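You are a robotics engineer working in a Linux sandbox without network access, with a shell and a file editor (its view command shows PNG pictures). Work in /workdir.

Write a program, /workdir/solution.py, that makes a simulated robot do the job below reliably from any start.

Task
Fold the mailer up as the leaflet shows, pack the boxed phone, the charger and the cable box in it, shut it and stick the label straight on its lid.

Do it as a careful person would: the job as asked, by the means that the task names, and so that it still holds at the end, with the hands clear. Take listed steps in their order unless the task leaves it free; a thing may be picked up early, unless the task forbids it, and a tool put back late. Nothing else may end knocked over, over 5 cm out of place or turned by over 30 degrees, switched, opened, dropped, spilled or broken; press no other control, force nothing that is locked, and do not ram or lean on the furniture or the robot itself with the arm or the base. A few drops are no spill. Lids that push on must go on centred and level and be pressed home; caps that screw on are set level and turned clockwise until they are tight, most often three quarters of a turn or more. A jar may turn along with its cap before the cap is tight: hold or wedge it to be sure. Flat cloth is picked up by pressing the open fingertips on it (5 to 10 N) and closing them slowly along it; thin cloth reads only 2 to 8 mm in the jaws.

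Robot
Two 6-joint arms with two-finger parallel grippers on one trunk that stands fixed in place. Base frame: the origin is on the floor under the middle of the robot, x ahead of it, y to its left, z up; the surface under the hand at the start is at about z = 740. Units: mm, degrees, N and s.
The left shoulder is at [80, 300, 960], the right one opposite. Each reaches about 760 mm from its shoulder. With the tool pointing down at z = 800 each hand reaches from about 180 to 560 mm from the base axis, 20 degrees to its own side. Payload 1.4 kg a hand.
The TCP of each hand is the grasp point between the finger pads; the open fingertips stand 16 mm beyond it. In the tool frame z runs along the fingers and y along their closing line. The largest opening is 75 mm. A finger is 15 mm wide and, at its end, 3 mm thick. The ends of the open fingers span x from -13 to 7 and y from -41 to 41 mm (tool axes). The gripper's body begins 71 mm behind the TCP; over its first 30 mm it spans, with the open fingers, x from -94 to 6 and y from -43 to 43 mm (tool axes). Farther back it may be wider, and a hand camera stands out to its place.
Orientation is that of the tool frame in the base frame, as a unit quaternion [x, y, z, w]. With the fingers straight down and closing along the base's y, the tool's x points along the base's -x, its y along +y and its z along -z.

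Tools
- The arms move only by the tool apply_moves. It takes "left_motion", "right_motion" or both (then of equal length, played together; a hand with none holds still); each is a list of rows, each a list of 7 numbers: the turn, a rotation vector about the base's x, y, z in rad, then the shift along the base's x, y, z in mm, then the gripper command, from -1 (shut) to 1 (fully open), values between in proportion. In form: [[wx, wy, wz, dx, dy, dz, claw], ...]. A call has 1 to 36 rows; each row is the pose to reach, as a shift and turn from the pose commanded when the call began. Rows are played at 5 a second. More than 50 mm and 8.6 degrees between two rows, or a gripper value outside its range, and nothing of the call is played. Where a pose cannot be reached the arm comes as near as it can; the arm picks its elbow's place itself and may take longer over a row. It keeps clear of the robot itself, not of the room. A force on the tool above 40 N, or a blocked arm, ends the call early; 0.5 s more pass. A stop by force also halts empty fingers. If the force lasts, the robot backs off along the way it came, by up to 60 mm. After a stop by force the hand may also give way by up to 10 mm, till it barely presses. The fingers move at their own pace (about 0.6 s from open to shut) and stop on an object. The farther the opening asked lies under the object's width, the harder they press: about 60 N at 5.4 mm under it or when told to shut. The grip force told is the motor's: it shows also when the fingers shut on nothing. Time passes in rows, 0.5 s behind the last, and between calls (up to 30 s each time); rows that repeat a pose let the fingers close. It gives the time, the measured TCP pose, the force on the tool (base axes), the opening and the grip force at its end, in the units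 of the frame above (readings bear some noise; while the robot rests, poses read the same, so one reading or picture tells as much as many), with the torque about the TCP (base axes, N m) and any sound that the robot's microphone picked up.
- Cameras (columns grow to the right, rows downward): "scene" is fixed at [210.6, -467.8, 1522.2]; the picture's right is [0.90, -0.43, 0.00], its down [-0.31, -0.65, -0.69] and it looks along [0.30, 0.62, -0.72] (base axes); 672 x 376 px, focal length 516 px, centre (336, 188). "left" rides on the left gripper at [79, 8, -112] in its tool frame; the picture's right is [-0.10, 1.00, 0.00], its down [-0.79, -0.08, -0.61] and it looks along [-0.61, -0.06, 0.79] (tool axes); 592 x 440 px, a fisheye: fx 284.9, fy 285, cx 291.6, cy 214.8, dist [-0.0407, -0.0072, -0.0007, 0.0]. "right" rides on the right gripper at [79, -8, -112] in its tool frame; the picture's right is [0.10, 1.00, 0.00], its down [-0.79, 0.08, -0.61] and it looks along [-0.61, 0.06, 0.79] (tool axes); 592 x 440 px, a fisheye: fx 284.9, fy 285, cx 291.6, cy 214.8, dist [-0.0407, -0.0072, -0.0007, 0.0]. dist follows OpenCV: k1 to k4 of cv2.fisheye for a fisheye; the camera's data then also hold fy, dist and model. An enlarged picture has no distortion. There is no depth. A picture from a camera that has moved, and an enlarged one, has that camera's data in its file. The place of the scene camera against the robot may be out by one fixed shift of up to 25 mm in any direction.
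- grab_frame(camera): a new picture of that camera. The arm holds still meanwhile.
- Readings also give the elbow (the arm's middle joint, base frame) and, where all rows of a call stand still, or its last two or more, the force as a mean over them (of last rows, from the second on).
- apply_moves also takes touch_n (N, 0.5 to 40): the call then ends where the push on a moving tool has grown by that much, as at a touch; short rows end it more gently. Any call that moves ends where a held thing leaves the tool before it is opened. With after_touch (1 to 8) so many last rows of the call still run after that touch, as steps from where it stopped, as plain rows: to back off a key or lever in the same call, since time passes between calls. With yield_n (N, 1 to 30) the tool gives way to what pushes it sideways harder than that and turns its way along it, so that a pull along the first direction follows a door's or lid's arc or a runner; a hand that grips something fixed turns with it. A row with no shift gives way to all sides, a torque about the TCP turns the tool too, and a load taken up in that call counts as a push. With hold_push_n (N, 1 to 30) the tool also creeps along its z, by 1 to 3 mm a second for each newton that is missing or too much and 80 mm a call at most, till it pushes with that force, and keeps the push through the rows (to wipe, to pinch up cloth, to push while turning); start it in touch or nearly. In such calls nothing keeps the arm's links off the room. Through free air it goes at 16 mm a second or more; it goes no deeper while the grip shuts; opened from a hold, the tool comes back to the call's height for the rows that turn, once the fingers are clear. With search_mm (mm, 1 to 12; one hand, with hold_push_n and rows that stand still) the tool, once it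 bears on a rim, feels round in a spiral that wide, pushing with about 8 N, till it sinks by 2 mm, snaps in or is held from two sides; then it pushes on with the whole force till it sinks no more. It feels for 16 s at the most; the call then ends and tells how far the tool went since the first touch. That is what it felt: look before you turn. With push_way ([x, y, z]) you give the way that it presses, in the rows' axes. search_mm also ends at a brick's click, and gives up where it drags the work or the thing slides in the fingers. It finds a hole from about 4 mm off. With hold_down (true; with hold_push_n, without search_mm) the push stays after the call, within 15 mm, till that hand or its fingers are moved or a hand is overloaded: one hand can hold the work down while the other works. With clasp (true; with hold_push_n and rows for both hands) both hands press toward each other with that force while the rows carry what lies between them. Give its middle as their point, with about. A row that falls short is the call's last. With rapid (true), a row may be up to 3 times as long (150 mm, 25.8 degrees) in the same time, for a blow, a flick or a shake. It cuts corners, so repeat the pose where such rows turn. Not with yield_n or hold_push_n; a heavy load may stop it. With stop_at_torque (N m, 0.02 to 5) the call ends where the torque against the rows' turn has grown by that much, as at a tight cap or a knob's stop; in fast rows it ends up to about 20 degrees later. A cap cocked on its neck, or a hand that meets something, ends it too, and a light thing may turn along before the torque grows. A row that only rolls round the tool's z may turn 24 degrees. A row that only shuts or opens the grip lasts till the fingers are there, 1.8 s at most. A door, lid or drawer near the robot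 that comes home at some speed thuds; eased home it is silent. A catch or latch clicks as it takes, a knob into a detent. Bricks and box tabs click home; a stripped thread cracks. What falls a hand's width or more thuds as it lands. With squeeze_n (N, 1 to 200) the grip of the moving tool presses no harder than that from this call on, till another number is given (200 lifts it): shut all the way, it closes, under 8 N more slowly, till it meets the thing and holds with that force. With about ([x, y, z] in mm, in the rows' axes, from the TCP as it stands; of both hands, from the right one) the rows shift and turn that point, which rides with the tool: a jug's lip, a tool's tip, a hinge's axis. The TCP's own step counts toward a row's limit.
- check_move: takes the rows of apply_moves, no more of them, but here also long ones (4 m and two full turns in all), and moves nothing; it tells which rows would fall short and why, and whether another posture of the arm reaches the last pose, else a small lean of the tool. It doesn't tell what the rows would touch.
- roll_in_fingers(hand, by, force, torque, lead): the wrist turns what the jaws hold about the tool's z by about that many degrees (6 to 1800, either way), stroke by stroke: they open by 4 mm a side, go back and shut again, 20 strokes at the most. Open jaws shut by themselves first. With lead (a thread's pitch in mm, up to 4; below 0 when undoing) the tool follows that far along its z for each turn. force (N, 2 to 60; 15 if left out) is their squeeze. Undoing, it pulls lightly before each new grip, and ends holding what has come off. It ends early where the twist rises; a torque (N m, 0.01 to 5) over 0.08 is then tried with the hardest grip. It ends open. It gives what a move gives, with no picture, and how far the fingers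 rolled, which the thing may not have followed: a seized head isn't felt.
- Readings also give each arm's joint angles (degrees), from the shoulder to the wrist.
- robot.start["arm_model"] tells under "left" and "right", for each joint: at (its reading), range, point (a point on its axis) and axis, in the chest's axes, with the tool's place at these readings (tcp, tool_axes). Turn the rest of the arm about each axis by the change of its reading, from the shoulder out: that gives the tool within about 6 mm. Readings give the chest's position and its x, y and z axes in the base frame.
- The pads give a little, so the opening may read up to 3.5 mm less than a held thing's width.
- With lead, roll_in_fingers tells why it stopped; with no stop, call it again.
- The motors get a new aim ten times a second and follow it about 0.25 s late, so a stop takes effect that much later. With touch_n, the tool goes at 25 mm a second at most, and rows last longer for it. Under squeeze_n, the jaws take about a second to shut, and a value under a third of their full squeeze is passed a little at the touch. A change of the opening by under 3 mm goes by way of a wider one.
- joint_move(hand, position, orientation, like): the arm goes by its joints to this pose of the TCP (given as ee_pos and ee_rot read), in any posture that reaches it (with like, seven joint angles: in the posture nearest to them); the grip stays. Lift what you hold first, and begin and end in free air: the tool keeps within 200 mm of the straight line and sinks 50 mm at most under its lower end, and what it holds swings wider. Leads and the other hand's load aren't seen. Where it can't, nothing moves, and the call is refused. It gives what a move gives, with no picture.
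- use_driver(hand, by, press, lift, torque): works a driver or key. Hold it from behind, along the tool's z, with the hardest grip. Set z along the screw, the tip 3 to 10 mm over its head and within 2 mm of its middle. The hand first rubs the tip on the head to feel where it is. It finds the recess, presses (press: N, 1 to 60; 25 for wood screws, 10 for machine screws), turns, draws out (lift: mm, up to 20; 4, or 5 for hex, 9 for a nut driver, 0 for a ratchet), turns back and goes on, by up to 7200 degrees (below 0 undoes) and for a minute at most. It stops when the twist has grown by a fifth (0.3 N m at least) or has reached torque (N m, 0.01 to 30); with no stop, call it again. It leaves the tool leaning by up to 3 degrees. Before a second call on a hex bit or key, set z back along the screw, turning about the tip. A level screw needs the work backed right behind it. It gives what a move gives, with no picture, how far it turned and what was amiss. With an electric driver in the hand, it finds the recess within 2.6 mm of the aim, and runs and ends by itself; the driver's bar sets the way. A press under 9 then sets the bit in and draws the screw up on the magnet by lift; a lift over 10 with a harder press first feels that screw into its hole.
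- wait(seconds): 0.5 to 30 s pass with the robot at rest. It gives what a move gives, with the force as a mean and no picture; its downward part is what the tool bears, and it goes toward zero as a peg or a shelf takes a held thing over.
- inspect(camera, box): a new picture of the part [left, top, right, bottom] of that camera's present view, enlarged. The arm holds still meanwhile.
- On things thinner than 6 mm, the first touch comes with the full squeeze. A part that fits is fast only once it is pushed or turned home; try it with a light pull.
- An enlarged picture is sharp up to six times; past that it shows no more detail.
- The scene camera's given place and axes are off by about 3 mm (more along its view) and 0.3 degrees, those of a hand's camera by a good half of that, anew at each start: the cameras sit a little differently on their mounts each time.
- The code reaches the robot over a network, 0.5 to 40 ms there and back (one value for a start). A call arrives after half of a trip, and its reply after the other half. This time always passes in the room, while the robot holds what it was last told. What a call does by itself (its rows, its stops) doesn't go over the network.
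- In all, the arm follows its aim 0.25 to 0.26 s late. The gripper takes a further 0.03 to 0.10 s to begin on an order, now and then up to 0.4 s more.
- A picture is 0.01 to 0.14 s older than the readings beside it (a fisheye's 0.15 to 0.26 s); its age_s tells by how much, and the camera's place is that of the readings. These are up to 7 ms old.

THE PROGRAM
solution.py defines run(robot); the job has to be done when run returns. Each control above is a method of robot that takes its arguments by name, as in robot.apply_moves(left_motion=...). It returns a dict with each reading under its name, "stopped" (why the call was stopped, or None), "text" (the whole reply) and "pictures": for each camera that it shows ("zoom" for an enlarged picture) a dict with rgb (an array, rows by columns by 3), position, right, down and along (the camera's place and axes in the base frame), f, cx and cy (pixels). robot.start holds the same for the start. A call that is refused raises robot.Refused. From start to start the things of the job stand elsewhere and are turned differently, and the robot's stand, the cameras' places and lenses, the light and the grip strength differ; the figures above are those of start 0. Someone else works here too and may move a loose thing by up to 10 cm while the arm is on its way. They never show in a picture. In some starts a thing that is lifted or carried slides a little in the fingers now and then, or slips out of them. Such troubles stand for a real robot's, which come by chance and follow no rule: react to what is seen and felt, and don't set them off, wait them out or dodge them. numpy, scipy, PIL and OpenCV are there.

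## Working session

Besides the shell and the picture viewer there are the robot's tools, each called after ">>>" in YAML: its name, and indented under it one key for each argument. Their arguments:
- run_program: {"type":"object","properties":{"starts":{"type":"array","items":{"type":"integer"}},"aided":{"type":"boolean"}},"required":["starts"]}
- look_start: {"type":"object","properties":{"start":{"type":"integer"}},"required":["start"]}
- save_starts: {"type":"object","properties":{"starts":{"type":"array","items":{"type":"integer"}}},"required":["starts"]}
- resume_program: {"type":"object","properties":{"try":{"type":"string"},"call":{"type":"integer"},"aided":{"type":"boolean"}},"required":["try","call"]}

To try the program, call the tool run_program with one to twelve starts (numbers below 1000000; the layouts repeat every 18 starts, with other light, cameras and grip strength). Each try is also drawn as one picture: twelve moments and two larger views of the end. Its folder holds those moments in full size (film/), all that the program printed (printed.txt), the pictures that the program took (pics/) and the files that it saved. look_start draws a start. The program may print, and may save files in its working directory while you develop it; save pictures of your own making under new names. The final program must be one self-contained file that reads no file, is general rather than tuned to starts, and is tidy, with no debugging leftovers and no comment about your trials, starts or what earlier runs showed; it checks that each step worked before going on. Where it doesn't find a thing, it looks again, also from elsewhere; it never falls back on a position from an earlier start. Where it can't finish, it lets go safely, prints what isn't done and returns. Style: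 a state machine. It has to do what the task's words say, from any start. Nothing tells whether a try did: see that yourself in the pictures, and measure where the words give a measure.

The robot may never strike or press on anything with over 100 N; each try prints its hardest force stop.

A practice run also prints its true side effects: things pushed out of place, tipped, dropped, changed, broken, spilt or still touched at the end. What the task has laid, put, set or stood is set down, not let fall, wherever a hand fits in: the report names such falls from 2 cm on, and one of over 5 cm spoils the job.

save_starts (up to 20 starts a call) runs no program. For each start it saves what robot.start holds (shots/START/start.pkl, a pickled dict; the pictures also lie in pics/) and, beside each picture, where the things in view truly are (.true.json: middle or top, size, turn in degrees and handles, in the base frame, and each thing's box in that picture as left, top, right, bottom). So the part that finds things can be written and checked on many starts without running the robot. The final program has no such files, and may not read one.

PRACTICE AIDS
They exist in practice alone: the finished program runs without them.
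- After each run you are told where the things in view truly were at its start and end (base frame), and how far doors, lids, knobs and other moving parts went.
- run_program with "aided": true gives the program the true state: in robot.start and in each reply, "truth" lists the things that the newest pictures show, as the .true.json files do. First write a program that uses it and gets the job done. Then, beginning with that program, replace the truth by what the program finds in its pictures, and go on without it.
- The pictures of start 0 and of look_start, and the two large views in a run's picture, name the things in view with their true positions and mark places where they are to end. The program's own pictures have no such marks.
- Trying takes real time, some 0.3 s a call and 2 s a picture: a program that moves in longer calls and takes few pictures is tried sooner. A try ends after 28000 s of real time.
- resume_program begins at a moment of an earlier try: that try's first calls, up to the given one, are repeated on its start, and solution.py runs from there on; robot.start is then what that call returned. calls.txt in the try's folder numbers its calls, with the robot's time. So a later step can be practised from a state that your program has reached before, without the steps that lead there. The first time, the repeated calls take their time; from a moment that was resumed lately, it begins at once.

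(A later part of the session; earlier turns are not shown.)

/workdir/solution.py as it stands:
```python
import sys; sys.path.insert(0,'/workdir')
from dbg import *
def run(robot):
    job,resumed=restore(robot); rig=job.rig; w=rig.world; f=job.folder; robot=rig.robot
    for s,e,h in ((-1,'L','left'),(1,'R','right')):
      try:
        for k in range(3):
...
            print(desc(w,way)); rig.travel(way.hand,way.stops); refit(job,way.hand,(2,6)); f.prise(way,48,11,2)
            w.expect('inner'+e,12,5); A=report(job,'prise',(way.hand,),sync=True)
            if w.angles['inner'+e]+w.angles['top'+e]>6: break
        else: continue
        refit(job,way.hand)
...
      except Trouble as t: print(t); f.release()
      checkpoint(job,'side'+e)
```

```bash
cd /workdir; cat src/d_world.py; cat src/z_job.py; cat fake.py dry.py lg.sh
```

```text
# ---------------------------------------------------------------- what the pictures tell

class View:
    """A picture with the maps that edges are looked for in."""

    def __init__(self, camera, pic, hands, balls, q=None, way=None):
        self.camera, self.raw, self.q, self.way = camera, pic, q, way
        self.hands, self.balls = hands, balls
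        self.rest = np.zeros(6)
        self.colour = cv2.GaussianBlur(pic["rgb"].astype(np.float32), (0, 0), 0.7)
        r, g, b = self.colour.transpose(2, 0, 1)
        total = r + g + b + 25
        hue = (g - b) / np.maximum(r - b, 4)
        card = (np.clip(((r - b) / total - 0.03) / 0.05, 0, 1) * np.clip((hue - 0.4) / 0.08, 0, 1)
                * np.clip((0.95 - hue) / 0.1, 0, 1) * np.clip((total - 110) / 40, 0, 1))
        warmth = (r - b) / 110 / np.sqrt(np.maximum(cv2.blur(total, (9, 9)), 100) / 400)
        self.maps = np.dstack([np.sqrt(total / 400), warmth, card, self.unmasked()]).astype(np.float32)

    def unmasked(self):
        pic = self.raw
        mask = np.zeros(pic["rgb"].shape[:2], np.uint8)
        for T, opening in self.hands:
            for hull in gripper_hulls(opening):
                P = apply(T, hull)
                P = np.concatenate([p + (P - p) * f for p in P for f in (0.25, 0.5, 1)])
                P = P[(P - pic["position"]) @ pic["along"] > 5]
                if len(P) > 3:
                    cv2.fillConvexPoly(mask, cv2.convexHull(np.clip(project(P, pic), -3000, 3000).astype(np.int32)), 1)
        for centre, radius in self.balls:
            sight = unit(centre - pic["position"])
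            across = unit(cross(sight, pic["down"]))
            P = centre + radius * np.array([across * c + cross(sight, across) * s for c, s, _ in map(polar, range(0, 360, 30))])
            if sight @ pic["along"] > 0.3:
                cv2.fillConvexPoly(mask, cv2.convexHull(np.clip(project(P, pic), -3000, 3000).astype(np.int32)), 1)
        free = 1 - cv2.dilate(mask, np.ones((7, 7), np.uint8))
        free[:2] = free[-2:] = free[:, :2] = free[:, -2:] = 0
        if "dist" in pic:
            y, x = np.mgrid[:free.shape[0], :free.shape[1]]
            free[np.hypot(x - pic["cx"], y - pic["cy"]) > 0.98 * pic["f"]] = 0
        return free

    def sample(self, px):
        grid = px.astype(np.float32).reshape(-1, px.shape[-2], 2)
        return cv2.remap(self.maps, grid[..., 0], grid[..., 1], cv2.INTER_LINEAR).reshape(*px.shape[:-1], 4)

    def tip_mark(self, T):
        """How far, in the frame T of its shut gripper, the camera sits from its given place, by the fingertip's outline."""
        depth = np.arange(2, 22, 1.5)
        sides = [np.column_stack([np.full(len(depth), 6.5), s * (1.7 + 0.155 * depth), 16 - depth]) for s in (1, -1)]
        end = np.array([(6.5, y, 14.4) for y in (-0.6, -0.3, 0, 0.3, 0.6)])
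        outward = np.concatenate([np.tile((0, s, 0), (len(depth), 1)) for s in (1, -1)] + [np.tile((0.5, 0, 0.9), (5, 1))])
        camera = apply(inverse(T), self.raw["position"])
        up = unit(cross(vec(0, 1, 0), TIP - camera))
        shifts = np.array([(0, y, 0) + up * h for y in np.arange(-4, 4.1, 0.2) for h in np.arange(-4, 4.1, 0.25)])
        colours = []
        for s in (1, -1):
            P = np.concatenate([*sides, end]) + 0.8 * s * outward - shifts[:, None]
            px = project(apply(T, P.reshape(-1, 3)), self.raw).astype(np.float32).reshape(len(shifts), -1, 2)
            colours.append(cv2.remap(self.colour, px[..., 0], px[..., 1], cv2.INTER_LINEAR))
        body = project(apply(T, [(6.5, y, -14) for y in (-3, 3)]), self.raw).astype(int)
        grey = self.colour[body[:, 1], body[:, 0]].mean(0)
        contrast = np.linalg.norm(colours[0] - grey, axis=-1) - np.linalg.norm(colours[1] - grey, axis=-1)
        score = contrast[:, :-5].mean(1) + 0.5 * contrast[:, -5:].mean(1)
        return shifts[np.argmax(score)] if contrast[np.argmax(score), -5:].mean() > 30 else None

    def edge_strength(self, pic, Q, X, kind, reach):
        """Across each edge point: offsets in pixels, the strength of an edge there, usable or not, pixels per mm."""
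        p = project(Q, pic)
        n = 2 * (project(Q + 0.5 * X, pic) - p)
        scale = np.linalg.norm(n, axis=1) + 1e-9
        t = np.arange(-reach - 4, reach + 4.01, 0.5)
        m = self.sample(p[:, None] + (n / scale[:, None])[:, None] * t[None, :, None])
        count = len(t) - 16

        def at(d, channel):
            return m[:, 8 + d:8 + d + count, channel]
        light, warm, beyond = at(-2, 0) - at(2, 0), at(-2, 1) - at(2, 1), at(8, 2)
        free = np.minimum(np.minimum(at(-6, 3), at(6, 3)), at(0, 3)) > 0.99
        outline = (np.maximum(warm, 0) + 0.5 * np.maximum(light, 0) + 0.3 * np.maximum(-light, 0) * (1 - beyond)) * (1 - 0.6 * beyond)
        strength = np.where(kind[:, None] == AGAINST_ROOM, outline, 1.5 * np.hypot(light, 0.5 * warm))
        return t[8:8 + count], strength * (0.1 + 0.9 * at(-6, 2)) * free, free[:, count // 2], scale


class World:
    """Kalman filter over the arms' joint offsets (a lasting part and one that changes with the posture),
    the scene camera's mount, the mailer's place and its hinge angles."""

    OFFSET = {"left": slice(0, 6), "right": slice(12, 18)}
    LOCAL = {"left": slice(6, 12), "right": slice(18, 24)}
    SCENE = slice(24, 30)
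    MAILER = slice(30, 34)                                  # yaw, x, y, height of the table
    HINGE = {name: 34 + k for k, name in enumerate(HINGES)}
    SIZE = 34 + len(HINGES)
    LOCAL_SIGMA = vec(0.15, 0.17, 0.22, 0.4, 0.4, 0.4)
    HAND_SCATTER = vec(0.1, 0.1, 0.1, 0.3, 0.3, 0.3)        # of a hand's camera about its calibrated pose

    def __init__(self, arms):
        self.arms, self.shapes = arms, {}
        self.x = np.zeros(self.SIZE)
        self.x[33] = 740.0
        self.tip_marks = {hand: [] for hand in HANDS}       # shifts of a hand's camera on its mount, one a picture
        arm = [0.8, 0.8, 1.2, 2.5, 2.5, 2.5, *self.LOCAL_SIGMA]
        self.P = np.diag(vec(*arm, *arm, 0.3, 0.3, 0.3, 14, 14, 14, 5, 20, 20, 1, *[0.05] * len(HINGES)) ** 2)

    @property
    def table(self):
        return self.x[33]

    @property
    def mailer(self):
        return pose(self.x[31:34] + HALF_CARD * UP, yaw_turn(self.x[30]))

    @property
    def angles(self):
        return {name: self.x[k] for name, k in self.HINGE.items()}

    def frames(self, **changed):
        key = self.x.tobytes(), tuple(sorted(changed.items()))
        if key not in self.shapes:
            if len(self.shapes) > 300:
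                self.shapes.clear()
            self.shapes[key] = panel_frames(self.mailer, {**self.angles, **changed})
        return self.shapes[key]

    def doubt(self, name):
        return np.sqrt(self.P[self.HINGE[name], self.HINGE[name]])

    def reset(self, k, value, sigma):
        self.x[k] = value
        self.P[k, :] = self.P[:, k] = 0
        self.P[k, k] = sigma ** 2

    def expect(self, name, angle, sigma):
        self.reset(self.HINGE[name], angle, sigma)

    def loosen(self, turn_sigma, shift_sigma):
        """The mailer may have moved by about this much."""
        self.P[[30, 31, 32], [30, 31, 32]] += vec(turn_sigma, shift_sigma, shift_sigma) ** 2

    def offset(self, hand):
        return self.x[self.OFFSET[hand]] + self.x[self.LOCAL[hand]]

    def drift(self, hand, degrees):
        """An arm's joints have moved so far: what was known of its local offsets fades."""
        local, kept = self.LOCAL[hand], np.exp(-degrees / 70 - 0.03)
        self.x[local] *= kept
        self.P[local, :] *= kept
        self.P[:, local] *= kept
        self.P[local, local] += np.diag((1 - kept ** 2) * self.LOCAL_SIGMA ** 2)

    def true_joints(self, hand, q, way):
        return q + self.offset(hand) - LASH * way

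    def tool(self, hand):
        arm = self.arms[hand]
        return self.correction(hand, arm.q, arm.way) @ arm.reading

    def correction(self, hand, q, way):
        arm = self.arms[hand]
        return arm.forward(self.true_joints(hand, q, way)) @ inverse(arm.forward(q))

    def placed(self, view):
        """The picture with its camera's best known place, the point it turns about, and how the state moves it."""
        J = np.zeros((6, self.SIZE))
        if view.camera == "scene":
            J[:, self.SCENE] = np.eye(6)
            return moved(view.raw, twist(self.x[self.SCENE], view.raw["position"])), view.raw["position"], J
        arm, q = self.arms[view.camera], self.true_joints(view.camera, view.q, view.way)
        T = arm.forward(q)
        mount = np.median(self.tip_marks[view.camera] or [np.zeros(3)], 0)
        J[:, self.OFFSET[view.camera]] = J[:, self.LOCAL[view.camera]] = arm.jacobian(q, T[:3, 3])
        return moved(view.raw, twist(view.rest, T[:3, 3]) @ T @ pose(mount) @ inverse(arm.forward(view.q))), T[:3, 3], J

    def pic(self, view):
        return self.placed(view)[0]

    def support(self, views, frames, panels=None, reach=1.5):
        """How well the pictures show the edges of these panels: above 0 for each point with an edge, below without."""
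        total = 0.0
        for view in views:
            pic = self.pic(view)
            _, Q, X, kind = visible_edges(frames, pic["position"], panels)
            if len(Q):
                _, strength, free, _ = view.edge_strength(pic, Q, X, kind, reach)
                full = np.where(kind == AGAINST_ROOM, 0.3, 0.15)
                total += ((np.minimum(strength.max(1) / full, 1) - 0.35) * np.where(kind == AGAINST_ROOM, 1, 0.6) * free).sum()
        return total

    def scan(self, views, name, low, high, step=3.0, panels=None):
        """Set a hinge to the angle within low..high that the pictures support best."""
        tried = np.arange(low, high + 0.1, step)
        panels = PANELS[name]["carries"] if panels is None else panels
        scores = [self.support(views, self.frames(**{name: a}), panels, 2.0) for a in tried]
        best = int(np.argmax(scores))
        if scores[best] > 1.5:
            self.expect(name, tried[best], 2 * step)
        return scores[best]

    def aim(self, view, span):
        """Turn a picture's camera by up to span degrees so that the mailer's outline comes to lie on the card's."""
        pic, centre, _ = self.placed(view)
        _, Q, X, kind = visible_edges(self.frames(), pic["position"])
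        Q, X = Q[kind == AGAINST_ROOM][::2], X[kind == AGAINST_ROOM][::2]
        if len(Q) < 10:
            return
        for step, extent in ((1.0, span), (0.4, 1.0)):
            pic = self.pic(view)
            grid = np.arange(-extent, extent + 0.01, step)
            tried = np.array([pic["right"] * a + pic["down"] * b + pic["along"] * c
                              for a in grid for b in grid for c in (-extent / 2, 0, extent / 2)])
            width = np.linalg.norm(Q - pic["position"], axis=1)[:, None] * np.radians(step) * 1.2
            turns = Rotation.from_rotvec(-np.radians(tried)).as_matrix()
            P = np.einsum("kij,nj->kni", turns, np.concatenate([Q - X * width, Q + X * width]) - centre) + centre
            m = view.sample(project(P.reshape(-1, 3), pic).reshape(len(tried), -1, 2))
            within, beyond = m[:, :len(Q)], m[:, len(Q):]
            score = ((within[..., 2] - beyond[..., 2]) * within[..., 3] * beyond[..., 3]).sum(1)
            view.rest[:3] += tried[np.argmax(score - 0.02 * len(Q) * (np.linalg.norm(tried, axis=1) / span) ** 2)]

    def edge_equations(self, views, reach):
        """For each usable edge point: how the unknowns move it, its offset from the edge found, its weight, its panel."""
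        frames, parts = self.frames(), []
        for i, view in enumerate(views):
            pic, centre, by_state = self.placed(view)
            panel, Q, X, kind = visible_edges(frames, pic["position"])
            if not len(Q):
                continue
            t, strength, free, scale = view.edge_strength(pic, Q, X, kind, reach)
            peak = np.zeros(strength.shape, bool)
            peak[:, 1:-1] = (strength[:, 1:-1] >= strength[:, :-2]) & (strength[:, 1:-1] > strength[:, 2:])
            score = np.minimum(strength, 0.5) * peak * np.exp(-0.72 * (t / reach) ** 2)
            rows, j = np.arange(len(Q)), np.clip(score.argmax(1), 1, len(t) - 2)
            before, at, after = strength[rows, j - 1], strength[rows, j], strength[rows, j + 1]
            offset = t[j] + 0.25 * np.clip((before - after) / np.minimum(before - 2 * at + after, -1e-6), -1, 1)
            weight = np.clip((score[rows, j] > 0) * (at - 0.03) / 0.15, 0, 1) * np.where(kind == AGAINST_ROOM, 1, 0.35)
            G = X * scale[:, None]
            by_camera = -np.hstack([np.radians(cross(Q - centre, G)), G])
            J = np.zeros((len(Q), self.SIZE + 6 * len(views)))
            J[:, :self.SIZE] = by_camera @ by_state
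            J[:, self.SIZE + 6 * i:self.SIZE + 6 * i + 6] = by_camera
            J[:, self.MAILER] = np.column_stack([np.radians(cross(Q - frames["base"][:3, 3], G)[:, 2]), G])
            for name, k in self.HINGE.items():
                carried, F = np.isin(panel, PANELS[name]["carries"]), frames[name]
                swing = cross(F[:3, :3] @ PANELS[name]["axis"], Q[carried] - apply(F, PANELS[name]["hinge"]))
                J[carried, k] = np.radians((swing * G[carried]).sum(1))
            parts.append((J[free], offset[free], weight[free], panel[free]))
        return [np.concatenate(part) for part in zip(*parts)]

    def fit(self, views, reaches=(8, 5, 3, 2, 2), scatter=1.0):
        """Update the state from the mailer's edges in the views. Returns the edge points found and looked for, by panel."""
        sigma = np.concatenate([self.HAND_SCATTER * (scatter if v.camera != "scene" else 1e-3) for v in views])
        size = self.SIZE + len(sigma)
        prior = np.zeros((size, size))
        prior[:self.SIZE, :self.SIZE] = np.linalg.inv(self.P)
        prior[self.SIZE:, self.SIZE:] = np.diag(sigma ** -2.0)
        mean = np.concatenate([self.x, np.zeros(len(sigma))])
        found = sought = np.zeros(len(NAMES), int)
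        A = prior
        for reach in reaches:
            equations = self.edge_equations(views, reach)
            if not equations:
                break
            J, offset, weight, panel = equations
            x = np.concatenate([self.x] + [v.rest for v in views])
            step = np.zeros(size)
            for width in (0.7 * reach, 0.4 * reach, 0.3 * reach, max(0.6, 0.2 * reach)):
                W = weight / (1 + ((offset - J @ step) / width) ** 2) / (1.2 + 0.3 * width) ** 2
                A = J.T @ (J * W[:, None]) + prior
                step = np.linalg.solve(A, J.T @ (W * offset) - prior @ (x - mean))
            x += step
            self.x = x[:self.SIZE]
            for view, rest in zip(views, x[self.SIZE:].reshape(-1, 6)):
                view.rest = rest
            good = (weight > 0.05) & (np.abs(offset - J @ step) < 1.3)
            found, sought = np.bincount(panel[good], minlength=len(NAMES)), np.bincount(panel, minlength=len(NAMES))
        self.P = np.linalg.inv(A)[:self.SIZE, :self.SIZE]
        self.P = (self.P + self.P.T) / 2
        return found, sought



class Job:
    def __init__(self, robot):
        self.rig = Rig(robot)
        self.world = self.rig.world
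        self.folder = Folder(self.rig)
from dbg import *
import tl
class Fake:
    class Refused(Exception): pass
    def __init__(s,n): s.start=tl.start(n)
def fake_job(n,M=None):
    job=Job(Spy(Fake(n))); rig=job.rig; T=tl.truth(n); m=T['mailer']; rig.world.x[30:33]=[m['yaw'],*m['centre'][:2]]
    truth_boxes(rig,T)
    if M is not None: rig.world.x[30:33]=M
    def send(rows,options):
        rig.rows=getattr(rig,'rows',0)+len(rows)+2.5
        for h,(c,g,way) in rows[-1].items():
            a=rig.arms[h]; a.command,a.grip,a.way,a.opening=c,g,way,g; a.q=c-SAG-FRICTION*way; a.reading=a.forward(a.q)
    rig.send=send
    return job
def desc(w,way):
    M=inverse(w.mailer); out=[]
    for T in way.posture.T[[1,-1]]:
        L=M@T; b=-L[:3,2]; out.append(f'tip{apply(L,TIP)} az{heading(b):.0f} tilt{np.degrees(np.arccos(b[2])):.0f} x{L[:3,0]}')
    return f'{way.hand} {way.cost:.1f} '+' -> '.join(out)
"""dry run of solution.py from a checkpoint, kinematics only:  python dry.py RUN CALL"""
import sys,re,collections
from fake import *
import dbg
run,call=sys.argv[1],int(sys.argv[2])
t=float([l for l in open(f'runs/{run}/calls.txt') if l.split()[0]==str(call)][0].split()[1])
mt=1e12
fs=[f for f in glob.glob('ck/*.pkl') if abs(float(os.path.basename(f).split('_')[0])-t)<0.06 and os.path.getmtime(f)<mt+5]
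path=max(fs,key=os.path.getmtime)
class R:
    Refused=Exception; start={'clock':1}
    def __getattr__(s,k): return lambda **kw: {'text':'','stopped':None}
real=dbg.restore
def restore(robot):
    job,_=real(R(),path); rig=job.rig
    def send(rows,options):
        for h,(c,g,way) in rows[-1].items():
            a=rig.arms[h]; a.command,a.grip,a.way,a.opening,a.squeeze=c,g,way,g,10
            a.q=(a.solve(rig.goal[h].T)-rig.world.offset(h)+LASH*way) if rig.goal[h] else c-SAG-FRICTION*way; a.reading=a.forward(a.q)
        P=[Posture(a,np.array([r[h][0] if h in r else a.command for r in rows]),0) for h,a in rig.arms.items()]; g=P[0].from_arm(P[1]).min()
        if g<12: print('   dry: arms',round(g),[f.name for f in __import__('traceback').extract_stack()[-7:-2]])
    rig.send=send; rig.take=lambda r:None; rig.view=lambda *a,**k:None; rig.close_up=rig.view; rig.settle=lambda *a,**k:0; rig.felt=lambda h:rig.goal[h].press
    rig.world.fit=lambda *a,**k:(np.ones(len(NAMES))*20,np.ones(len(NAMES))*20)
    rig.robot.fresh=collections.defaultdict(lambda:{'now':0},rig.robot.truth); rig.robot.note=lambda r:None
    return job,True
dbg.restore=restore; dbg.checkpoint=lambda *a:None; dbg.report=lambda job,tag,*a,**k:(print(tag),collections.defaultdict(lambda:20))[1]
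import runpy; runpy.run_path('solution.py')['run'](None); print('dry ok',time.process_time())
#!/bin/bash
# lg.sh RUN FROM TO [keys regex] : compact log
python - "$@" <<'P'
import sys,re,glob
f=glob.glob(f'/workdir/runs/{sys.argv[1]}*/log.txt')[0]; a,b=int(sys.argv[2]),int(sys.argv[3]); keys=sys.argv[4] if len(sys.argv)>4 else '.'; n=0
for l in open(f):
    t=l.split()
    if t[0].isdigit(): n=int(t[0])
    if not a<=n<=b or re.search('fly<|land<hold|release<|settle<',l): continue
    if t[0].isdigit():
        head,tail=l.split(' | '); 
        parts=re.split(r' (?=[LR]\[)',head)
        keep=[p for p in parts[1:] if not re.search(r'felt\[[^\]]* -(1[4-9]|2\d)\]',p)] or parts[1:]
        ang,m=tail.rsplit('m[',1)
        l=' '.join([t[0],t[2].split('<')[0],*[re.sub(r' F\d+','',re.sub(r'-?\d+\.\d*',lambda x:str(round(float(x[0]))),p)) for p in keep],*[x for x in ang.split() if re.match(keys,x)],re.sub(r'[\[\],]+',' ',m).strip()])
    print(l.strip()[:200])
P
```

```bash
cd /workdir; cat src/a_geom.py; cat src/c_room.py
```

```text
import itertools
import re

import cv2
import numpy as np
from scipy.optimize import nnls
from scipy.spatial.transform import Rotation

HANDS = ("left", "right")
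OTHER = {"left": "right", "right": "left"}
SIDE = {"left": 1, "right": -1}
UP = np.array([0.0, 0.0, 1.0])
DOWN = np.diag([-1.0, 1.0, -1.0])


# ---------------------------------------------------------------- geometry

def vec(*values):
    return np.array(values, float)


def unit(v):
    v = np.asarray(v, float)
    return v / (np.linalg.norm(v) + 1e-12)


def units(V):
    return V / (np.linalg.norm(V, axis=-1, keepdims=True) + 1e-12)


def cross(a, b):
    return np.stack([a[..., 1] * b[..., 2] - a[..., 2] * b[..., 1],
                     a[..., 2] * b[..., 0] - a[..., 0] * b[..., 2],
                     a[..., 0] * b[..., 1] - a[..., 1] * b[..., 0]], -1)


def turn(v):
    """Rotation matrix of a rotation vector in degrees."""
    return cv2.Rodrigues(np.radians(np.asarray(v, float)))[0]


def turn_of(R):
    """Rotation vector, in degrees, of a rotation matrix."""
    return np.degrees(Rotation.from_matrix(R).as_rotvec())


def yaw_turn(angle):
    return turn([0, 0, angle])


def wrap(angle, period=360.0):
    return (angle + period / 2) % period - period / 2


def polar(angle):
    return vec(np.cos(np.radians(angle)), np.sin(np.radians(angle)), 0)


def heading(v):
    return np.degrees(np.arctan2(v[1], v[0]))


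def pose(p, R=None):
    T = np.eye(4)
    T[:3, 3] = p
    if R is not None:
        T[:3, :3] = R
    return T


def inverse(T):
    return pose(-T[:3, :3].T @ T[:3, 3], T[:3, :3].T)


def apply(T, P):
    return np.asarray(P, float) @ T[:3, :3].T + T[:3, 3]


def twist(x, centre):
    """Turn x[:3] (degrees) about centre, then shift x[3:]."""
    R = turn(x[:3])
    return pose(centre - R @ centre + x[3:6], R)


def blend(A, B, f):
    return pose(A[:3, 3] + (B[:3, 3] - A[:3, 3]) * f, turn(turn_of(B[:3, :3] @ A[:3, :3].T) * f) @ A[:3, :3])


def gap(A, B):
    """Distance and angle between two poses."""
    cosine = (np.sum(A[:3, :3] * B[:3, :3]) - 1) / 2
    return np.linalg.norm(A[:3, 3] - B[:3, 3]), np.degrees(np.arccos(np.clip(cosine, -1, 1)))


def axes(z, y):
    """Tool orientation with the fingers along z, closing as nearly along y as can be."""
    z = unit(z)
    y = unit(np.asarray(y, float) - z * (z @ y))
    return np.column_stack([cross(y, z), y, z])


def inside(poly, Q):
    a, b = poly[None], np.roll(poly, -1, 0)[None]
    x, y = Q[:, None, 0], Q[:, None, 1]
    straddles = (a[..., 1] > y) != (b[..., 1] > y)
    left_of = x < (b[..., 0] - a[..., 0]) * (y - a[..., 1]) / (b[..., 1] - a[..., 1] + 1e-12) + a[..., 0]
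    return (straddles & left_of).sum(1) % 2 == 1


def project(P, pic):
    d = np.atleast_2d(P) - pic["position"]
    x, y, z = d @ pic["right"], d @ pic["down"], d @ pic["along"]
    if "dist" in pic:
        r = np.hypot(x, y) + 1e-9
        t = np.minimum(np.arctan2(r, z), 1.7)
        scale = t * np.polyval([*pic["dist"][::-1], 1], t * t) / r
    else:
        scale = 1 / np.maximum(z, 1.0)
    return np.column_stack([pic["f"] * scale * x + pic["cx"], pic.get("fy", pic["f"]) * scale * y + pic["cy"]])


def rays(px, pic):
    px = np.atleast_2d(px).astype(float)
    x, y = (px[:, 0] - pic["cx"]) / pic["f"], (px[:, 1] - pic["cy"]) / pic.get("fy", pic["f"])
    z = np.ones_like(x)
    if "dist" in pic:
        r = t = np.hypot(x, y) + 1e-9
        for _ in range(8):
            t = np.minimum(r / np.polyval([*pic["dist"][::-1], 1], t * t), 1.7)
        x, y, z = x / r * np.sin(t), y / r * np.sin(t), np.cos(t)
    d = np.outer(x, pic["right"]) + np.outer(y, pic["down"]) + np.outer(z, pic["along"])
    return d / np.linalg.norm(d, axis=1)[:, None]


def on_plane(px, pic, z):
    d = rays(px, pic)
    return pic["position"] + d * ((z - pic["position"][2]) / np.minimum(d[:, 2], -1e-3))[:, None]


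def moved(pic, D):
    out = dict(pic, position=apply(D, pic["position"]))
    for key in ("right", "down", "along"):
        out[key] = D[:3, :3] @ pic[key]
    return out


# ---------------------------------------------------------------- the mailer's panels
# Mailer frame: u along the long side, v from the front wall toward the lid, w up; the origin is in the
# middle of the card's thickness. Hinge angles are 0 when flat and grow as a panel folds inward.

HALF_CARD = 1.5


def make_panels():
    def mirrored(half):
        return half + [(-u, v) for u, v in half[::-1]]

    def arc(centre, radius, first, last, count):
        return [tuple(centre + radius * polar(a)[:2]) for a in np.linspace(first, last, count)]

    table = {
        "base": (None, None, None, mirrored([(96.2, -57.5), (96.2, 57.5)])),
        "front": ("base", (0, -57.5), (0, -1), mirrored(arc((0, -116.3), 10.7, 90, 0, 4) + [(93, -116.3), (93, -57.5)])),
        "back": ("base", (0, 57.5), (0, 1), mirrored([(93, 57.5), (93, 116.6)])),
        "lid": ("back", (0, 116.6), (0, 1), mirrored([(85.2, 116.6), (85.2, 228.3)])),
        "flap": ("lid", (0, 228.3), (0, 1), mirrored([(80.4, 228.3)] + arc((58.4, 258.2), 22, 0, 90, 5)))}
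    ear = vec((93, 60.4), (142, 60.4), (146.3, 64.5), (146.3, 98.4), (121, 112), (93, 114))
    wing = vec((85.2, 119), (95.3, 120.6), (107.2, 127.8), (117.8, 138.4), (134.8, 165.2), (134.8, 203.7), (85.2, 220.8))
    inner = vec((162.1, 54.7), (218.8, 52), (218.8, 41), (220.9, 38.5), (220.9, 21.5), (218.8, 19))
    for end, s in (("R", 1), ("L", -1)):
        def strip(u0, v0, u1, v1):
            return [(s * u0, -v0), (s * u1, -v1), (s * u1, v1), (s * u0, v0)]
        table["front ear" + end] = ("front", (93 * s, 0), (s, 0), ear * (s, -1))
        table["back ear" + end] = ("back", (93 * s, 0), (s, 0), ear * (s, 1))
        table["wing" + end] = ("lid", (84.9 * s, 0), (s, 0), wing * (s, 1))
        table["outer" + end] = ("base", (96.2 * s, 0), (s, 0), strip(96.2, 58.5, 155.4, 58.5))
        table["top" + end] = ("outer" + end, (155.4 * s, 0), (s, 0), strip(155.4, 54.7, 162.1, 54.7))
        table["inner" + end] = ("top" + end, (162.1 * s, 0), (s, 0), np.concatenate([inner * (s, -1), inner[::-1] * (s, 1)]))
    panels = {}
    for name, (parent, hinge, out, poly) in table.items():
        poly = np.array(poly, float)
        u, v = poly.T
        anticlockwise = (u * np.roll(v, -1) - v * np.roll(u, -1)).sum() > 0
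        panels[name] = {"parent": parent, "poly": poly if anticlockwise else poly[::-1], "carries": []}
        if parent:
            panels[name].update(hinge=vec(*hinge, 0), out=vec(*out, 0), axis=cross(vec(*out, 0), UP))
    for k, name in enumerate(panels):
        while name:
            panels[name]["carries"].append(k)
            name = panels[name]["parent"]
    return panels


PANELS = make_panels()
NAMES = list(PANELS)
HINGES = NAMES[1:]
CUT, SLOT = -1, -2


def edge_samples(step=5.0):
    """Points along all cuts and creases: their panel, what lies across (a panel, CUT or SLOT), place, way out."""
    rows = []
    for k, name in enumerate(NAMES):
        poly = PANELS[name]["poly"]
        for a, b in zip(poly, np.roll(poly, -1, 0)):
            length = np.linalg.norm(b - a)
            out = vec(b[1] - a[1], a[0] - b[0]) / max(length, 1e-9)
            count = int(length / step + 0.25)
            for f in (np.arange(count) + 0.5) / max(count, 1):
                p = a + (b - a) * f
                across = [j for j, n in enumerate(NAMES) if j != k and inside(PANELS[n]["poly"], p[None] + 0.7 * out)[0]]
                if not across or NAMES[across[0]] == PANELS[name]["parent"]:
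                    rows.append((k, across[0] if across else CUT, *p, 0, *out, 0))
    for s in (1, -1):
        for v in (-39, -33, -27, -21, 21, 27, 33, 39):
            rows += [(0, SLOT, 87.3 * s, v, 0, s, 0, 0), (0, SLOT, 92 * s, v, 0, -s, 0, 0)]
    rows = np.array(rows)
    return rows[:, 0].astype(int), rows[:, 1].astype(int), rows[:, 2:5], rows[:, 5:8]


EDGE_PANEL, EDGE_ACROSS, EDGE_AT, EDGE_OUT = edge_samples()
AGAINST_ROOM, AGAINST_CARD, CREASE = 0, 1, 2


def panel_frames(T, angles):
    frames = {"base": T}
    for name in HINGES:
        panel = PANELS[name]
        R = turn(panel["axis"] * angles.get(name, 0.0))
        frames[name] = frames[panel["parent"]] @ pose(panel["hinge"] - R @ panel["hinge"], R)
    return frames


def cast(frames, eye, P):
    """For each panel, the fraction of the way from eye to P at which the ray meets it (inf: it misses)."""
    out = np.full((len(NAMES), len(P)), np.inf)
    for k, name in enumerate(NAMES):
        R, poly = frames[name][:3, :3], PANELS[name]["poly"]
        e, d = (eye - frames[name][:3, 3]) @ R, (P - eye) @ R
        s = -e[2] / np.where(np.abs(d[:, 2]) < 1e-9, 1e-9, d[:, 2])
        Q = e[:2] + s[:, None] * d[:, :2]
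        hit = (s > 0) & (Q >= poly.min(0)).all(1) & (Q <= poly.max(0)).all(1)
        if hit.any():
            hit[hit] = inside(poly, Q[hit])
        out[k, hit] = s[hit]
    return out


def visible_edges(frames, eye, panels=None):
    """Edge points seen from eye: their panel, place, way out across the line of sight, and kind."""
    pick = np.ones(len(EDGE_AT), bool) if panels is None else np.isin(EDGE_PANEL, panels)
    panel, across = EDGE_PANEL[pick], EDGE_ACROSS[pick]
    M = np.array([frames[name] for name in NAMES])
    R = M[panel, :3, :3]
    P = np.einsum("nij,nj->ni", R, EDGE_AT[pick]) + M[panel, :3, 3]
    out, normal = np.einsum("nij,nj->ni", R, EDGE_OUT[pick]), R[:, :, 2]
    distance = np.linalg.norm(eye - P, axis=1)
    sight = (eye - P) / distance[:, None]
    X = cross(cross(normal, out), sight)
    X *= (np.sign((X * out).sum(1)) / (np.linalg.norm(X, axis=1) + 1e-9))[:, None]
    normal2 = M[np.maximum(across, 0), :3, 2]
    facing, facing2, bend = (normal * sight).sum(1), (normal2 * sight).sum(1), (normal * normal2).sum(1)
    rim = (across >= 0) & (facing * facing2 < 0)
    fold = (across >= 0) & ~rim
    mitre = np.where(facing > 0, np.maximum(1 + bend, 0.5), np.sqrt(2 + 2 * bend + 1e-6))
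    lift = np.where(fold[:, None], (normal + normal2) / mitre[:, None], normal) * np.sign(facing)[:, None]
    Q = P + HALF_CARD * np.where(rim[:, None], X, lift)
    Q += X * (0.23 * (across < 0) * np.maximum((out * sight).sum(1), 0))[:, None]
    both = np.abs([facing, facing2])
    keep = (np.where(rim, both.max(0), np.where(fold, both.min(0), both[0])) > 0.12) & ~(fold & (bend > 0.8))
    panel, across, Q, X, fold, distance = (a[keep] for a in (panel, across, Q, X, fold, distance))
    count = len(Q)
    meets = cast(frames, eye, np.concatenate([Q + 2 * X, Q - X])).reshape(len(NAMES), 2, count)
    meets[panel, :, np.arange(count)] = np.inf
    meets[np.where(across >= 0, across, panel), :, np.arange(count)] = np.inf
    seen = ~((meets - 1) * distance < -4).any((0, 1))
    kind = np.where(fold, CREASE, np.where(np.isfinite(meets[:, 0]).any(0) & (across != SLOT), AGAINST_CARD, AGAINST_ROOM))
    return panel[seen], Q[seen], X[seen], kind[seen]


def gripper_hulls(opening):
    """Convex pieces of a gripper, in its tool frame."""
    hulls = []
    for s in (1, -1):
        def section(z, x0, thick):
            return [(x, s * (opening / 2 + y), z) for x in (x0, 7) for y in (0, thick)]
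        hulls += [section(16, -5, 2) + section(-9, -28, 5.5), section(-9, -28, 5.5) + section(-40, -57, 18),
                  section(-40, -57, 18) + section(-57, -94, 26) + section(-71, -94, 26)]
    hulls.append([(x, y, z) for x in (-94, 7) for y in (-46, 46) for z in (-66, -101)])
    hulls.append([(x, y, z) for x in (-75, -13) for y in (-31, 31) for z in (-101, -200)])
    return [np.array(h, float) for h in hulls]


# ---------------------------------------------------------------- keeping clear

DEPTHS = vec(0, 25, 56, 73, 87)                     # along a finger, from its end
HEELS = vec(-5, -28, -57, -94, -94)                 # tool x of its sloping edge there
THICKNESS = vec(1.8, 5.5, 18, 26, 26)
CROSSBAR = pose((0, 0, 861)), vec(156, 460, 35)


def box_distance(P, centre, half):
    d = np.abs(P - centre) - half
    return np.sqrt((np.maximum(d, 0) ** 2).sum(-1)) + np.minimum(d.max(-1), 0)


def gripper_distance(P, opening):
    """Distance of points, given in the tool frame, from the gripper; below 0 within it."""
    x, y, z = P[..., 0], np.abs(P[..., 1]), P[..., 2]
    depth, across = 16 - z, y - opening / 2
    sideways = np.maximum(x - 7, 0.72 * (np.interp(depth, DEPTHS, HEELS) - x))
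    outward = np.maximum(-across, 0.95 * (across - np.interp(depth, DEPTHS, THICKNESS)))
    lengthwise = np.maximum(-depth, depth - 87)
    parts = [(sideways, outward, lengthwise), (np.abs(x + 43.5) - 50.5, y - 46, np.abs(z + 84) - 18),
             (np.hypot(x + 44, y) - 31, np.abs(z + 150) - 50, -99), (np.abs(x - 45) - 50, y - 20, np.abs(z + 112) - 16)]
    best = np.inf
    for a, b, c in parts:
        outside = np.sqrt(np.maximum(a, 0) ** 2 + np.maximum(b, 0) ** 2 + np.maximum(c, 0) ** 2)
        best = np.minimum(best, outside + np.minimum(np.maximum(np.maximum(a, b), c), 0))
    return best


def gripper_points():
    """Points on the gripper, fingertips first, and how far each moves along y for a millimetre of opening."""
    rows = []
    for depth in (0, 20, 38, 56, 73, 87):
        heel, thick = np.interp(depth, DEPTHS, HEELS), np.interp(depth, DEPTHS, THICKNESS)
        rows += [(x, s * thick, 16 - depth, s / 2) for s in (1, -1) for x in np.linspace(heel, 7, 2 + depth // 30)]
    rows += [(x, y, z, 0) for x in (-94, -44, 7) for y in (-46, 0, 46) for z in (-66, -101)]
    rows += [(x, y, z, 0) for x in (35, 65, 95) for y in (-20, 20) for z in (-96, -128)]
    rows = np.array(rows, float)
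    return rows[:, :3], np.outer(rows[:, 3], (0, 1, 0))


GRIPPER_AT, GRIPPER_OPENS = gripper_points()
TIPS = 4
# Balls round the arm: the joint that each rides behind, its place from that joint with the arm upright, its radius.
BALLS = [(1, 0, 0, 90, 45), (1, 0, 0, 180, 42), (2, 0, 0, 0, 52), (2, -60, 0, 55, 50), (2, -60, 0, 120, 36),
         (2, -60, 0, 180, 36), (3, 0, 0, 0, 44), (3, -35, 0, 35, 38), (3, 0, 0, 74, 42), (3, -45, 0, 74, 36),
         (3, -75, 0, 74, 36)]
BALL_JOINT, BALL_AT, BALL_SIZE = np.array(BALLS)[:, 0], np.array(BALLS, float)[:, 1:4], vec(*np.array(BALLS)[:, 4], 36)


def card_points(step=8.0):
    """Points all over each panel, in the middle of the card."""
    points = {}
    for name, panel in PANELS.items():
        poly = panel["poly"]
        grid = np.mgrid[poly[:, 0].min():poly[:, 0].max():step, poly[:, 1].min():poly[:, 1].max():step].reshape(2, -1).T
        rim = [np.linspace(a, b, int(np.linalg.norm(b - a) / 6) + 1, endpoint=False) for a, b in zip(poly, np.roll(poly, -1, 0))]
        P = np.concatenate([grid[inside(poly, grid)], *rim])
        points[name] = np.column_stack([P, np.zeros(len(P))])
    return points


CARD_POINTS = card_points()


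def card_cloud(frames, skip=()):
    return np.concatenate([apply(frames[name], CARD_POINTS[name]) for name in NAMES if name not in skip] or [np.zeros((1, 3))])


class Posture:
    """An arm and its gripper at a series of true joint angles."""

    def __init__(self, arm, q, opening):
        self.q = np.atleast_2d(q)
        self.opening = np.broadcast_to(np.asarray(opening, float), len(self.q))[:, None]
        self.T, joints, turns = arm.chain(self.q)
        self.points = self.outward(GRIPPER_AT + GRIPPER_OPENS * self.opening[..., None])
        balls = joints[:, BALL_JOINT] + np.einsum("nkij,kj->nki", turns[:, BALL_JOINT], BALL_AT)
        self.balls = np.concatenate([balls, self.outward(vec(-44, 0, -130)[None, None])], 1)

    def outward(self, P):
        return P @ self.T[:, :3, :3].transpose(0, 2, 1) + self.T[:, None, :3, 3]

    def distance(self, P, pick=slice(None)):
        """From the gripper, at each pose, to each of the points."""
        return gripper_distance((P - self.T[pick, None, :3, 3]) @ self.T[pick, :3, :3], self.opening[pick])

    def from_box(self, T, half):
        def distance(P):
            return box_distance((P - T[:3, 3]) @ T[:3, :3], 0, half)
        return np.minimum(distance(self.points).min(1), (distance(self.balls) - BALL_SIZE).min(1))

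    def from_table(self, z, tips=False):
        return np.minimum(self.points[:, 0 if tips else TIPS:, 2].min(1), (self.balls[..., 2] - BALL_SIZE).min(1)) - z

    def from_cloud(self, P, pick=slice(None)):
        balls = np.linalg.norm(self.balls[pick, 6:, None] - P[::7], axis=-1).min(2) - BALL_SIZE[6:]
        return np.minimum(self.distance(P, pick).min(1), balls.min(1)) - HALF_CARD

    def from_arm(self, other):
        gaps = (np.linalg.norm(self.balls[:, :, None] - other.balls[:, None], axis=-1) - BALL_SIZE - BALL_SIZE[:, None]).min((1, 2))
        for a, b in ((self, other), (other, self)):
            gaps = np.minimum(gaps, np.minimum(a.distance(b.points).min(1), (a.distance(b.balls) - BALL_SIZE).min(1)))
        return gaps


def shortfall(value, least, good):
    """Cost of a margin: nothing from good on, growing below that, prohibitive under least."""
    value = np.min(value)
    return 4 * (max(good - value, 0) / (good - least)) ** 2 + (PROHIBITIVE + least - value if value < least else 0)


PROHIBITIVE = 100.0


def search(cost, bounds, rng, count, rival=np.inf):
    """Random search within bounds, narrowed round the best finds unless these are far worse than a rival's cost.
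    cost(x) gives a cost and a result; the best such pair is returned."""
    low, high = np.array(bounds, float).T
    found = []
    for spread, keep in ((None, 0), (0.18, 6), (0.09, 4), (0.04, 2)):
        if spread is None:
            tried = rng.uniform(low, high, (count, len(low)))
        elif found[0][0] > rival + 2 * PROHIBITIVE:
            break
        else:
            seeds = np.array([x for _, _, x in found[:keep]])
            tried = seeds[rng.integers(keep, size=count // 2)] + rng.normal(size=(count // 2, len(low))) * spread * (high - low)
        found += [(*cost(x), x) for x in np.clip(tried, low, high)]
        found.sort(key=lambda item: item[0])
    return found[0][:2]


def find_path(start, goal, free, low, high, rng):
    """Joint angles to pass through from start to goal, by two growing trees. free(a, b) tests a straight piece."""
    if free(start, goal):
        return [goal]
    trees = [[(start, None)], [(goal, None)]]
    for attempt in range(600):
        grown, other = trees[attempt % 2], trees[1 - attempt % 2]
        aim = np.clip(start + (goal - start) * rng.uniform() + rng.normal(size=6) * vec(20, 20, 20, 25, 25, 35), low, high)
        near = min(grown, key=lambda node: np.linalg.norm(node[0] - aim))
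        aim = near[0] + (aim - near[0]) * min(1, rng.uniform(10, 40) / np.linalg.norm(aim - near[0]))
        if not free(near[0], aim):
            continue
        grown.append((aim, near))
        link = min(other, key=lambda node: np.linalg.norm(node[0] - aim))
        if free(aim, link[0]):
            halves = []
            for node in (grown[-1], link):
                halves.append([])
                while node:
                    halves[-1].append(node[0])
                    node = node[1]
            first, second = halves[::-1] if attempt % 2 else halves
            path, k = first[::-1] + second, 0
            while k < len(path) - 2:
                if free(path[k], path[k + 2]):
                    del path[k + 1]
                else:
                    k += 1
            return path[1:]
    return None
```

```bash
cd /workdir; for r in 050 051 052 053 060; do echo "=== $r"; cat runs/${r}_start10/solution.py; done; diff old/g_fold_058.py src/g_fold.py | grep '^<' | cut -c3- | tail -80
```

```text
=== 050
import sys; sys.path.insert(0,'/workdir')
from dbg import *
def run(robot):
    job,resumed=restore(robot); rig=job.rig; w=rig.world; f=job.folder; robot=rig.robot
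    w.x[31]+=5
    c,work,hold=min((f.two_handed(*f.push_plan('back','flap',((80.4*s,238),(80.4*s,254)),118,28,{'lid':12,'flap':2},8)) for s,e in ((1,'R'),(-1,'L'))),key=lambda r:r[0])
    lever=f.lever_way(work); print(c,desc(w,work),lever.cost)
    rig.travel(work.hand,work.stops); refit(job,work.hand); rig.busy.add(work.hand)
    f.hold(lever)
    rig.go(work.hand,[work.build()[1]],50); f.hold(hold); rig.busy.discard(work.hand)
    f.push(work,'back',8); f.release()
    report(job,'back',sync=True); checkpoint(job,'back1')
    if w.angles['back']<40: return
    c,way,hold=f.two_handed(*f.crimp_plan(142)); print(c,desc(w,way)); f.hold(hold); rig.travel(way.hand,way.stops); refit(job,way.hand); f.crimp(way,9); f.release()
    report(job,'crimp',sync=True); checkpoint(job,'back2')
=== 051
import sys; sys.path.insert(0,'/workdir')
from dbg import *
def run(robot):
    job,resumed=restore(robot); rig=job.rig; w=rig.world; f=job.folder; robot=rig.robot
    c,way,hold=f.two_handed(*f.crimp_plan(152)); print(c,desc(w,way)); f.hold(hold); rig.travel(way.hand,way.stops); refit(job,way.hand); f.crimp(way,9); f.release()
    report(job,'crimp',sync=True)
    do_push(job,'front',[('front',((-80,-116.3),(-20,-116.3)),148,14),('front',((80,-116.3),(20,-116.3)),148,14)],9)
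    report(job,'front',sync=True); checkpoint(job,'walls')
    if w.angles['front']<60: return
    for wall,t in (('back',1),('front',-1)):
      for s,e in ((1,'R'),(-1,'L')):
        n=wall+' ear'+e
        do_push(job,n,[(n,((146.3*s,72*t),(146.3*s,95*t)),141,14)],6)
        report(job,n,sync=True)
    checkpoint(job,'ears')
=== 052
import sys; sys.path.insert(0,'/workdir')
from dbg import *
def run(robot):
    job,resumed=restore(robot); rig=job.rig; w=rig.world; f=job.folder; robot=rig.robot
    do_push(job,'front',[('front',((45,-116.3),(20,-116.3)),148,19)],9,hands=['left'])
    report(job,'front',sync=True); checkpoint(job,'walls')
    if w.angles['front']<60: return
    for s,e,h in ((1,'R','right'),(-1,'L','left')):
      for wall,t in (('back',1),('front',-1)):
        n=wall+' ear'+e
        do_push(job,n,[(n,((146.3*s,72*t),(146.3*s,95*t)),145,16)],6,hands=[h])
        report(job,n,sync=True)
    checkpoint(job,'ears')
    for s,e,h in ((-1,'L','left'),(1,'R','right')):
        if min(w.angles['front ear'+e],w.angles['back ear'+e])<55: continue
        do_push(job,'outer'+e,[('inner'+e,((218.8*s,-14),(218.8*s,14)),86,16,{'top'+e:7,'inner'+e:6})],1,hands=[h])
        report(job,'outer'+e,sync=True)
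        if w.angles['outer'+e]<20: continue
        do_roll(job,e,[h]); report(job,'roll'+e,sync=True)
    checkpoint(job,'sides')
=== 053
import sys; sys.path.insert(0,'/workdir')
from dbg import *
def run(robot):
    job,resumed=restore(robot); rig=job.rig; w=rig.world; f=job.folder; robot=rig.robot
    do_push(job,'front',[('front',((-60,-116.3),(-20,-116.3)),91,16)],1,hands=['left'],keep=True)
    do_push(job,'back',[('back',((-93,90),(-93,108)),91,14)],1,hands=['left'])
    report(job,'nudge',('scene','left'),sync=True)
    for s,e,h in ((-1,'L','left'),(1,'R','right')):
        try: do_push(job,'outer'+e,[('inner'+e,((218.8*s,-14),(218.8*s,14)),86,16,{'top'+e:7,'inner'+e:6})],1,hands=[h])
        except Trouble as t: print(t); f.release(); continue
        report(job,'outer'+e,(h,),sync=True)
        do_roll(job,e,[h]); report(job,'roll'+e,('scene',h),sync=True)
        checkpoint(job,'side'+e)
=== 060
import sys; sys.path.insert(0,'/workdir')
from dbg import *
def run(robot):
    job,resumed=restore(robot); rig=job.rig; w=rig.world; f=job.folder; robot=rig.robot
    for s,e,h in ((-1,'L','left'),(1,'R','right')):
      try:
        for k in range(3):
            way=f.prise_way('inner'+e,[(-12,8)],56.7,6,31)
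            print(desc(w,way)); rig.travel(way.hand,way.stops); refit(job,way.hand,(2,6)); f.prise(way,48,11,2)
            w.expect('inner'+e,12,5); A=report(job,'prise',(way.hand,),sync=True)
            if w.angles['inner'+e]+w.angles['top'+e]>6: break
        else: continue
        refit(job,way.hand)
        do_roll(job,e); report(job,'roll'+e,('scene',h),sync=True); print(rig.heard)
      except Trouble as t: print(t); f.release()
      checkpoint(job,'side'+e)
        self.told = None
        self.holding = None
        """The best way, of either hand and either roll, that build(flip, *x) -> (cost, stops) gives within bounds."""
                return way.cost + (self.crowding(way, beside) if beside else 0), way
    def crowding(self, one, other):
        """Cost of two ways taken together, of which one holds the mailer down."""
        if max(one.cost, other.cost) >= PROHIBITIVE:
        work, hold = sorted((one, other), key=lambda way: way.stops[-1].touch == ("base",))
        if hold.stops[-1].touch != ("base",):
            work, hold = other, one
        for way, stops in ((work, work.stops), (hold, hold.stops[-1:])):
            way.told = way.told or self.rig.commanded(way.hand, stops)
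        held = Posture(self.rig.arms[hold.hand], hold.posture.q[-1], 0)
        cost = shortfall(work.posture.from_arm(held), 4, 20) + shortfall(work.told.from_arm(hold.told), 12, 35)
        return self.best_way(build, [(-80, 80), (-45, 45), (-48, 48), (-40, 40), (-90, 90)], [OTHER[work.hand]], work, 120)
                    work = self.best_way(build, bounds, [work.hand], hold)
        self.holding = way.hand
        self.rig.busy.add(way.hand)
            rows[self.holding] = [Stop(down.T, 0, (*(-0.75 * row.press[:2]), -self.HOLD_FORCE)) for row in rows[hand]]
        return self.best_way(build, [(-75, 75), (-40, 40), (-20, 20), (-90, 90)], [OTHER[work.hand]], waiting)
    # Raising a side: the fingertip's u and height, the share of its lean, the press outward and down, the three creases.
    RAISE = [(236, 4, 1, 0, 0, (0, 0, 10)), (211, 4, 1, -1, 0, (0, 5, 10)), (199, 15, 1, -2.5, -0.5, (2, 12, 25)),
             (171, 18, 1, -3.5, -1, (8, 14, 45)), (151, 28, 0.8, -3, -1.5, (28, 10, 30)), (131, 45, 0.5, -2.5, -1, (52, 8, 25)),
             (108, 62, 0.2, -2.5, -0.3, (78, 8, 25)), (91, 84, 0, -2, 0.5, (90, 12, 30)), (76, 84, 0, -2, 1, (90, 14, 50))]
    # Rolling it over: the inner fingertip's u and height, the opening, the press outward and down.
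    ROLL = [(70, 72, 50, -1.5, 2), (64, 57, 56, -1.5, 3), (63, 46, 48, -1.5, 3), (63, 38, 37, -1.5, 3), (65, 28, 33, -1, 3),
            (71, 19, 27, -0.5, 2), (80, 15, 18, 0, 1), (88, 15, 10, 0, 0)]

    def roll_plan(self, end):
        """What rolls a side whose end is off the table over the ears: one finger pushes it up and takes the inner wall
        round and down, while the other comes down outside the outer wall, till the two pinch the double wall."""
        world, s = self.world, 1 if end == "R" else -1
        names = tuple(name + end for name in ("outer", "top", "inner"))
        touch = names + ("front ear" + end, "back ear" + end)
        def build(flip, v, forward, outward):
            M = world.mailer
            out = s * M[:3, 0]
            def raising(u, height, lean, across, down, angles):
                R = axes(-leaning(-M[:3, 1], forward, out, outward * lean), flip * out)
                return Stop(on_toe(apply(M, (s * u, v, height - HALF_CARD)), R), 0, across * out - down * UP, dict(zip(names, angles)), touch)

            def rolling(u, height, grip, across, down):
                shape = dict(zip(names, (90, 90, np.degrees(np.arctan2(61 - height, 89.5 - u)))))
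                T = tip_at(apply(M, (s * (u + grip / 2), v, height)), axes(-leaning(-M[:3, 1], forward, out, 0), flip * out))
                return Stop(T, grip, across * out - down * UP, shape, touch)
            stops = [raising(*row) for row in self.RAISE] + [rolling(*row) for row in self.ROLL]
            done = shifted(stops[-1], 0, 36)
            cost = (v / 30) ** 2 + ((forward - 15) / 20) ** 2 + ((outward - 42) / 8) ** 2
            return cost, [shifted(stops[0], 35 * UP)] + stops + [done, shifted(done, 70)]
        return build, [(-35, 15), (-10, 32), (20, 48)]
    def roll(self, way):
        above, ready, *stops, loose, clear = way.build()
        more = 0
            for _ in range(4):
                self.braced(hand, [Stop(stop.T, stop.grip, stop.press - more * UP)], 45)
                lag = (apply(self.world.tool(hand), TIP) - apply(stop.T, TIP))[2] * (stop.grip > 0)
                before, more = more, np.clip(more + lag - 2, 0, 16)
                if lag < 5 or more == before:
                    break
        home = stops[-1]
        rig.follow({hand: [shifted(home, 0, 0)]}, 5, squeeze_n=25)
        rig.go(hand, [Stop(home.T, 0, -18 * UP)], 20)
        rig.go(hand, [shifted(home, 0, 0)], 20)
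        rig.follow({hand: [loose]}, 3, squeeze_n=200)
        rig.go(hand, [clear], 90)
        for name in home.shape:
```

```bash
cd /workdir; ls runs/060_start10 runs/060_start10/film runs/060_start10/pics | head -70; cat runs/051_start10/printed.txt | cut -c1-220 | head -30; ./lg.sh 051 79 110 'back|lid|be' | cut -c1-170
```

```text
runs/060_start10:
calls.txt
film
film.png
fit_206.png
fit_219.png
fit_226.png
fit_248.png
fit_262.png
fit_273.png
fit_280.png
log.txt
look_218.pkl
look_259.pkl
look_272.pkl
pics
printed.txt
solution.py

runs/060_start10/film:
00_448s.png
01_474s.png
02_474s.png
03_499s.png
04_499s.png
05_526s.png
06_526s.png
07_559s.png
08_559s.png
09_590s.png
10_590s.png
11_613s.png

runs/060_start10/pics:
250_left.json
250_left.png
263_left.json
263_left.png
264_left.json
264_left.png
272_left.json
272_left.png
295_right.json
295_right.png
305_zoom.json
305_zoom.png
306_left.json
306_left.png
310_right.json
310_right.png
320_right.json
320_right.png
321_right.json
321_right.png
329_right.json
329_right.png
3.2071649547561436 right 1.5 tip[ -9. 128. 171.] az-0 tilt30 x[ 0.9 -0. -0.5] -> tip[ 18. 106. 224.] az-0 tilt30 x[ 0.9 -0. -0.5]
crimp #94 true: front=14 beL=-13 back=82 lid=-17 [373, -6, 741, -93, 0] L[-75.4 -16.4  16.8] R[ 18.7 107.  228.1]
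  mailer moved [-93.6 369.8 -12. ]
front 10.2 left 4.8 tip[ 38. -129. 2.] az-164 tilt32 x[-0.8 -0.1 -0.5] -> tip[ 38. -20. 27.] az-164 tilt32 x[-0.8 -0.1 -0.5] 
  hold  tip[79. 5. 4.] az-17 tilt46 x[ 0.1 -0.9 -0.3]
front #107 true: front=54 beR=-13 back=82 lid=-17 [374, -5, 741, -93, 0] L[ 16.3 -87.7  81.5] R[83.  -2.5 16. ]
== CK walls call 108 t=291 cpu=34
fit [-93.6 369.8 -12.  739. ] front=14 back=76 lid=-18 | true front=14 back=76 lid=-17
85 crimp R[11 61 158] e[2 -2 -5] felt[0 0 1] o24/0 lid=-15 back=97 373  -5 -93  0
86 crimp R[9 58 162] e[1 -4 -2] felt[0 1 0] o2/35 lid=-9 back=96 373  -5 -93  0
87 crimp R[9 -38 123] e[0 -18 -6] felt[1 -4 -12] o4/38 lid=-35 beL=-31 back=148 373  -5 -93  0
91 crimp R[9 54 160] e[0 -2 -3] felt[0 0 1] o3/33 lid=-11 beL=-14 back=100 373  -5 -93  0
92 crimp R[18 108 228] e[0 2 4] felt[-1 0 -1] o75/0 beL=-14 back=82 lid=-17 373  -5 -93  0
93 release L[-75 -16 17] e[-2 0 1 ] felt[1 3 -4] beL=-13 back=82 lid=-17 373  -6 -93  0
fit [-93.8 372.   -9.  739.1] front=15 back=81 lid=-17 beL=-13 | true front=14 beR=-13 back=82 lid=-17
100 push L[37 -128 3] e[-2 1 1 ] felt[1 1 -3] beR=-13 back=82 lid=-17 373  -6 -93  0
101 braced L[26 -2 18] e[-12 18 -9] felt[-1 -1 0] back=82 beR=-13 lid=-17 374  -6 -93  0
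105 braced L[17 -87 82] e[1 0 1] felt[0 0 0] beR=-13 back=82 lid=-17 374  -5 -93  0
```

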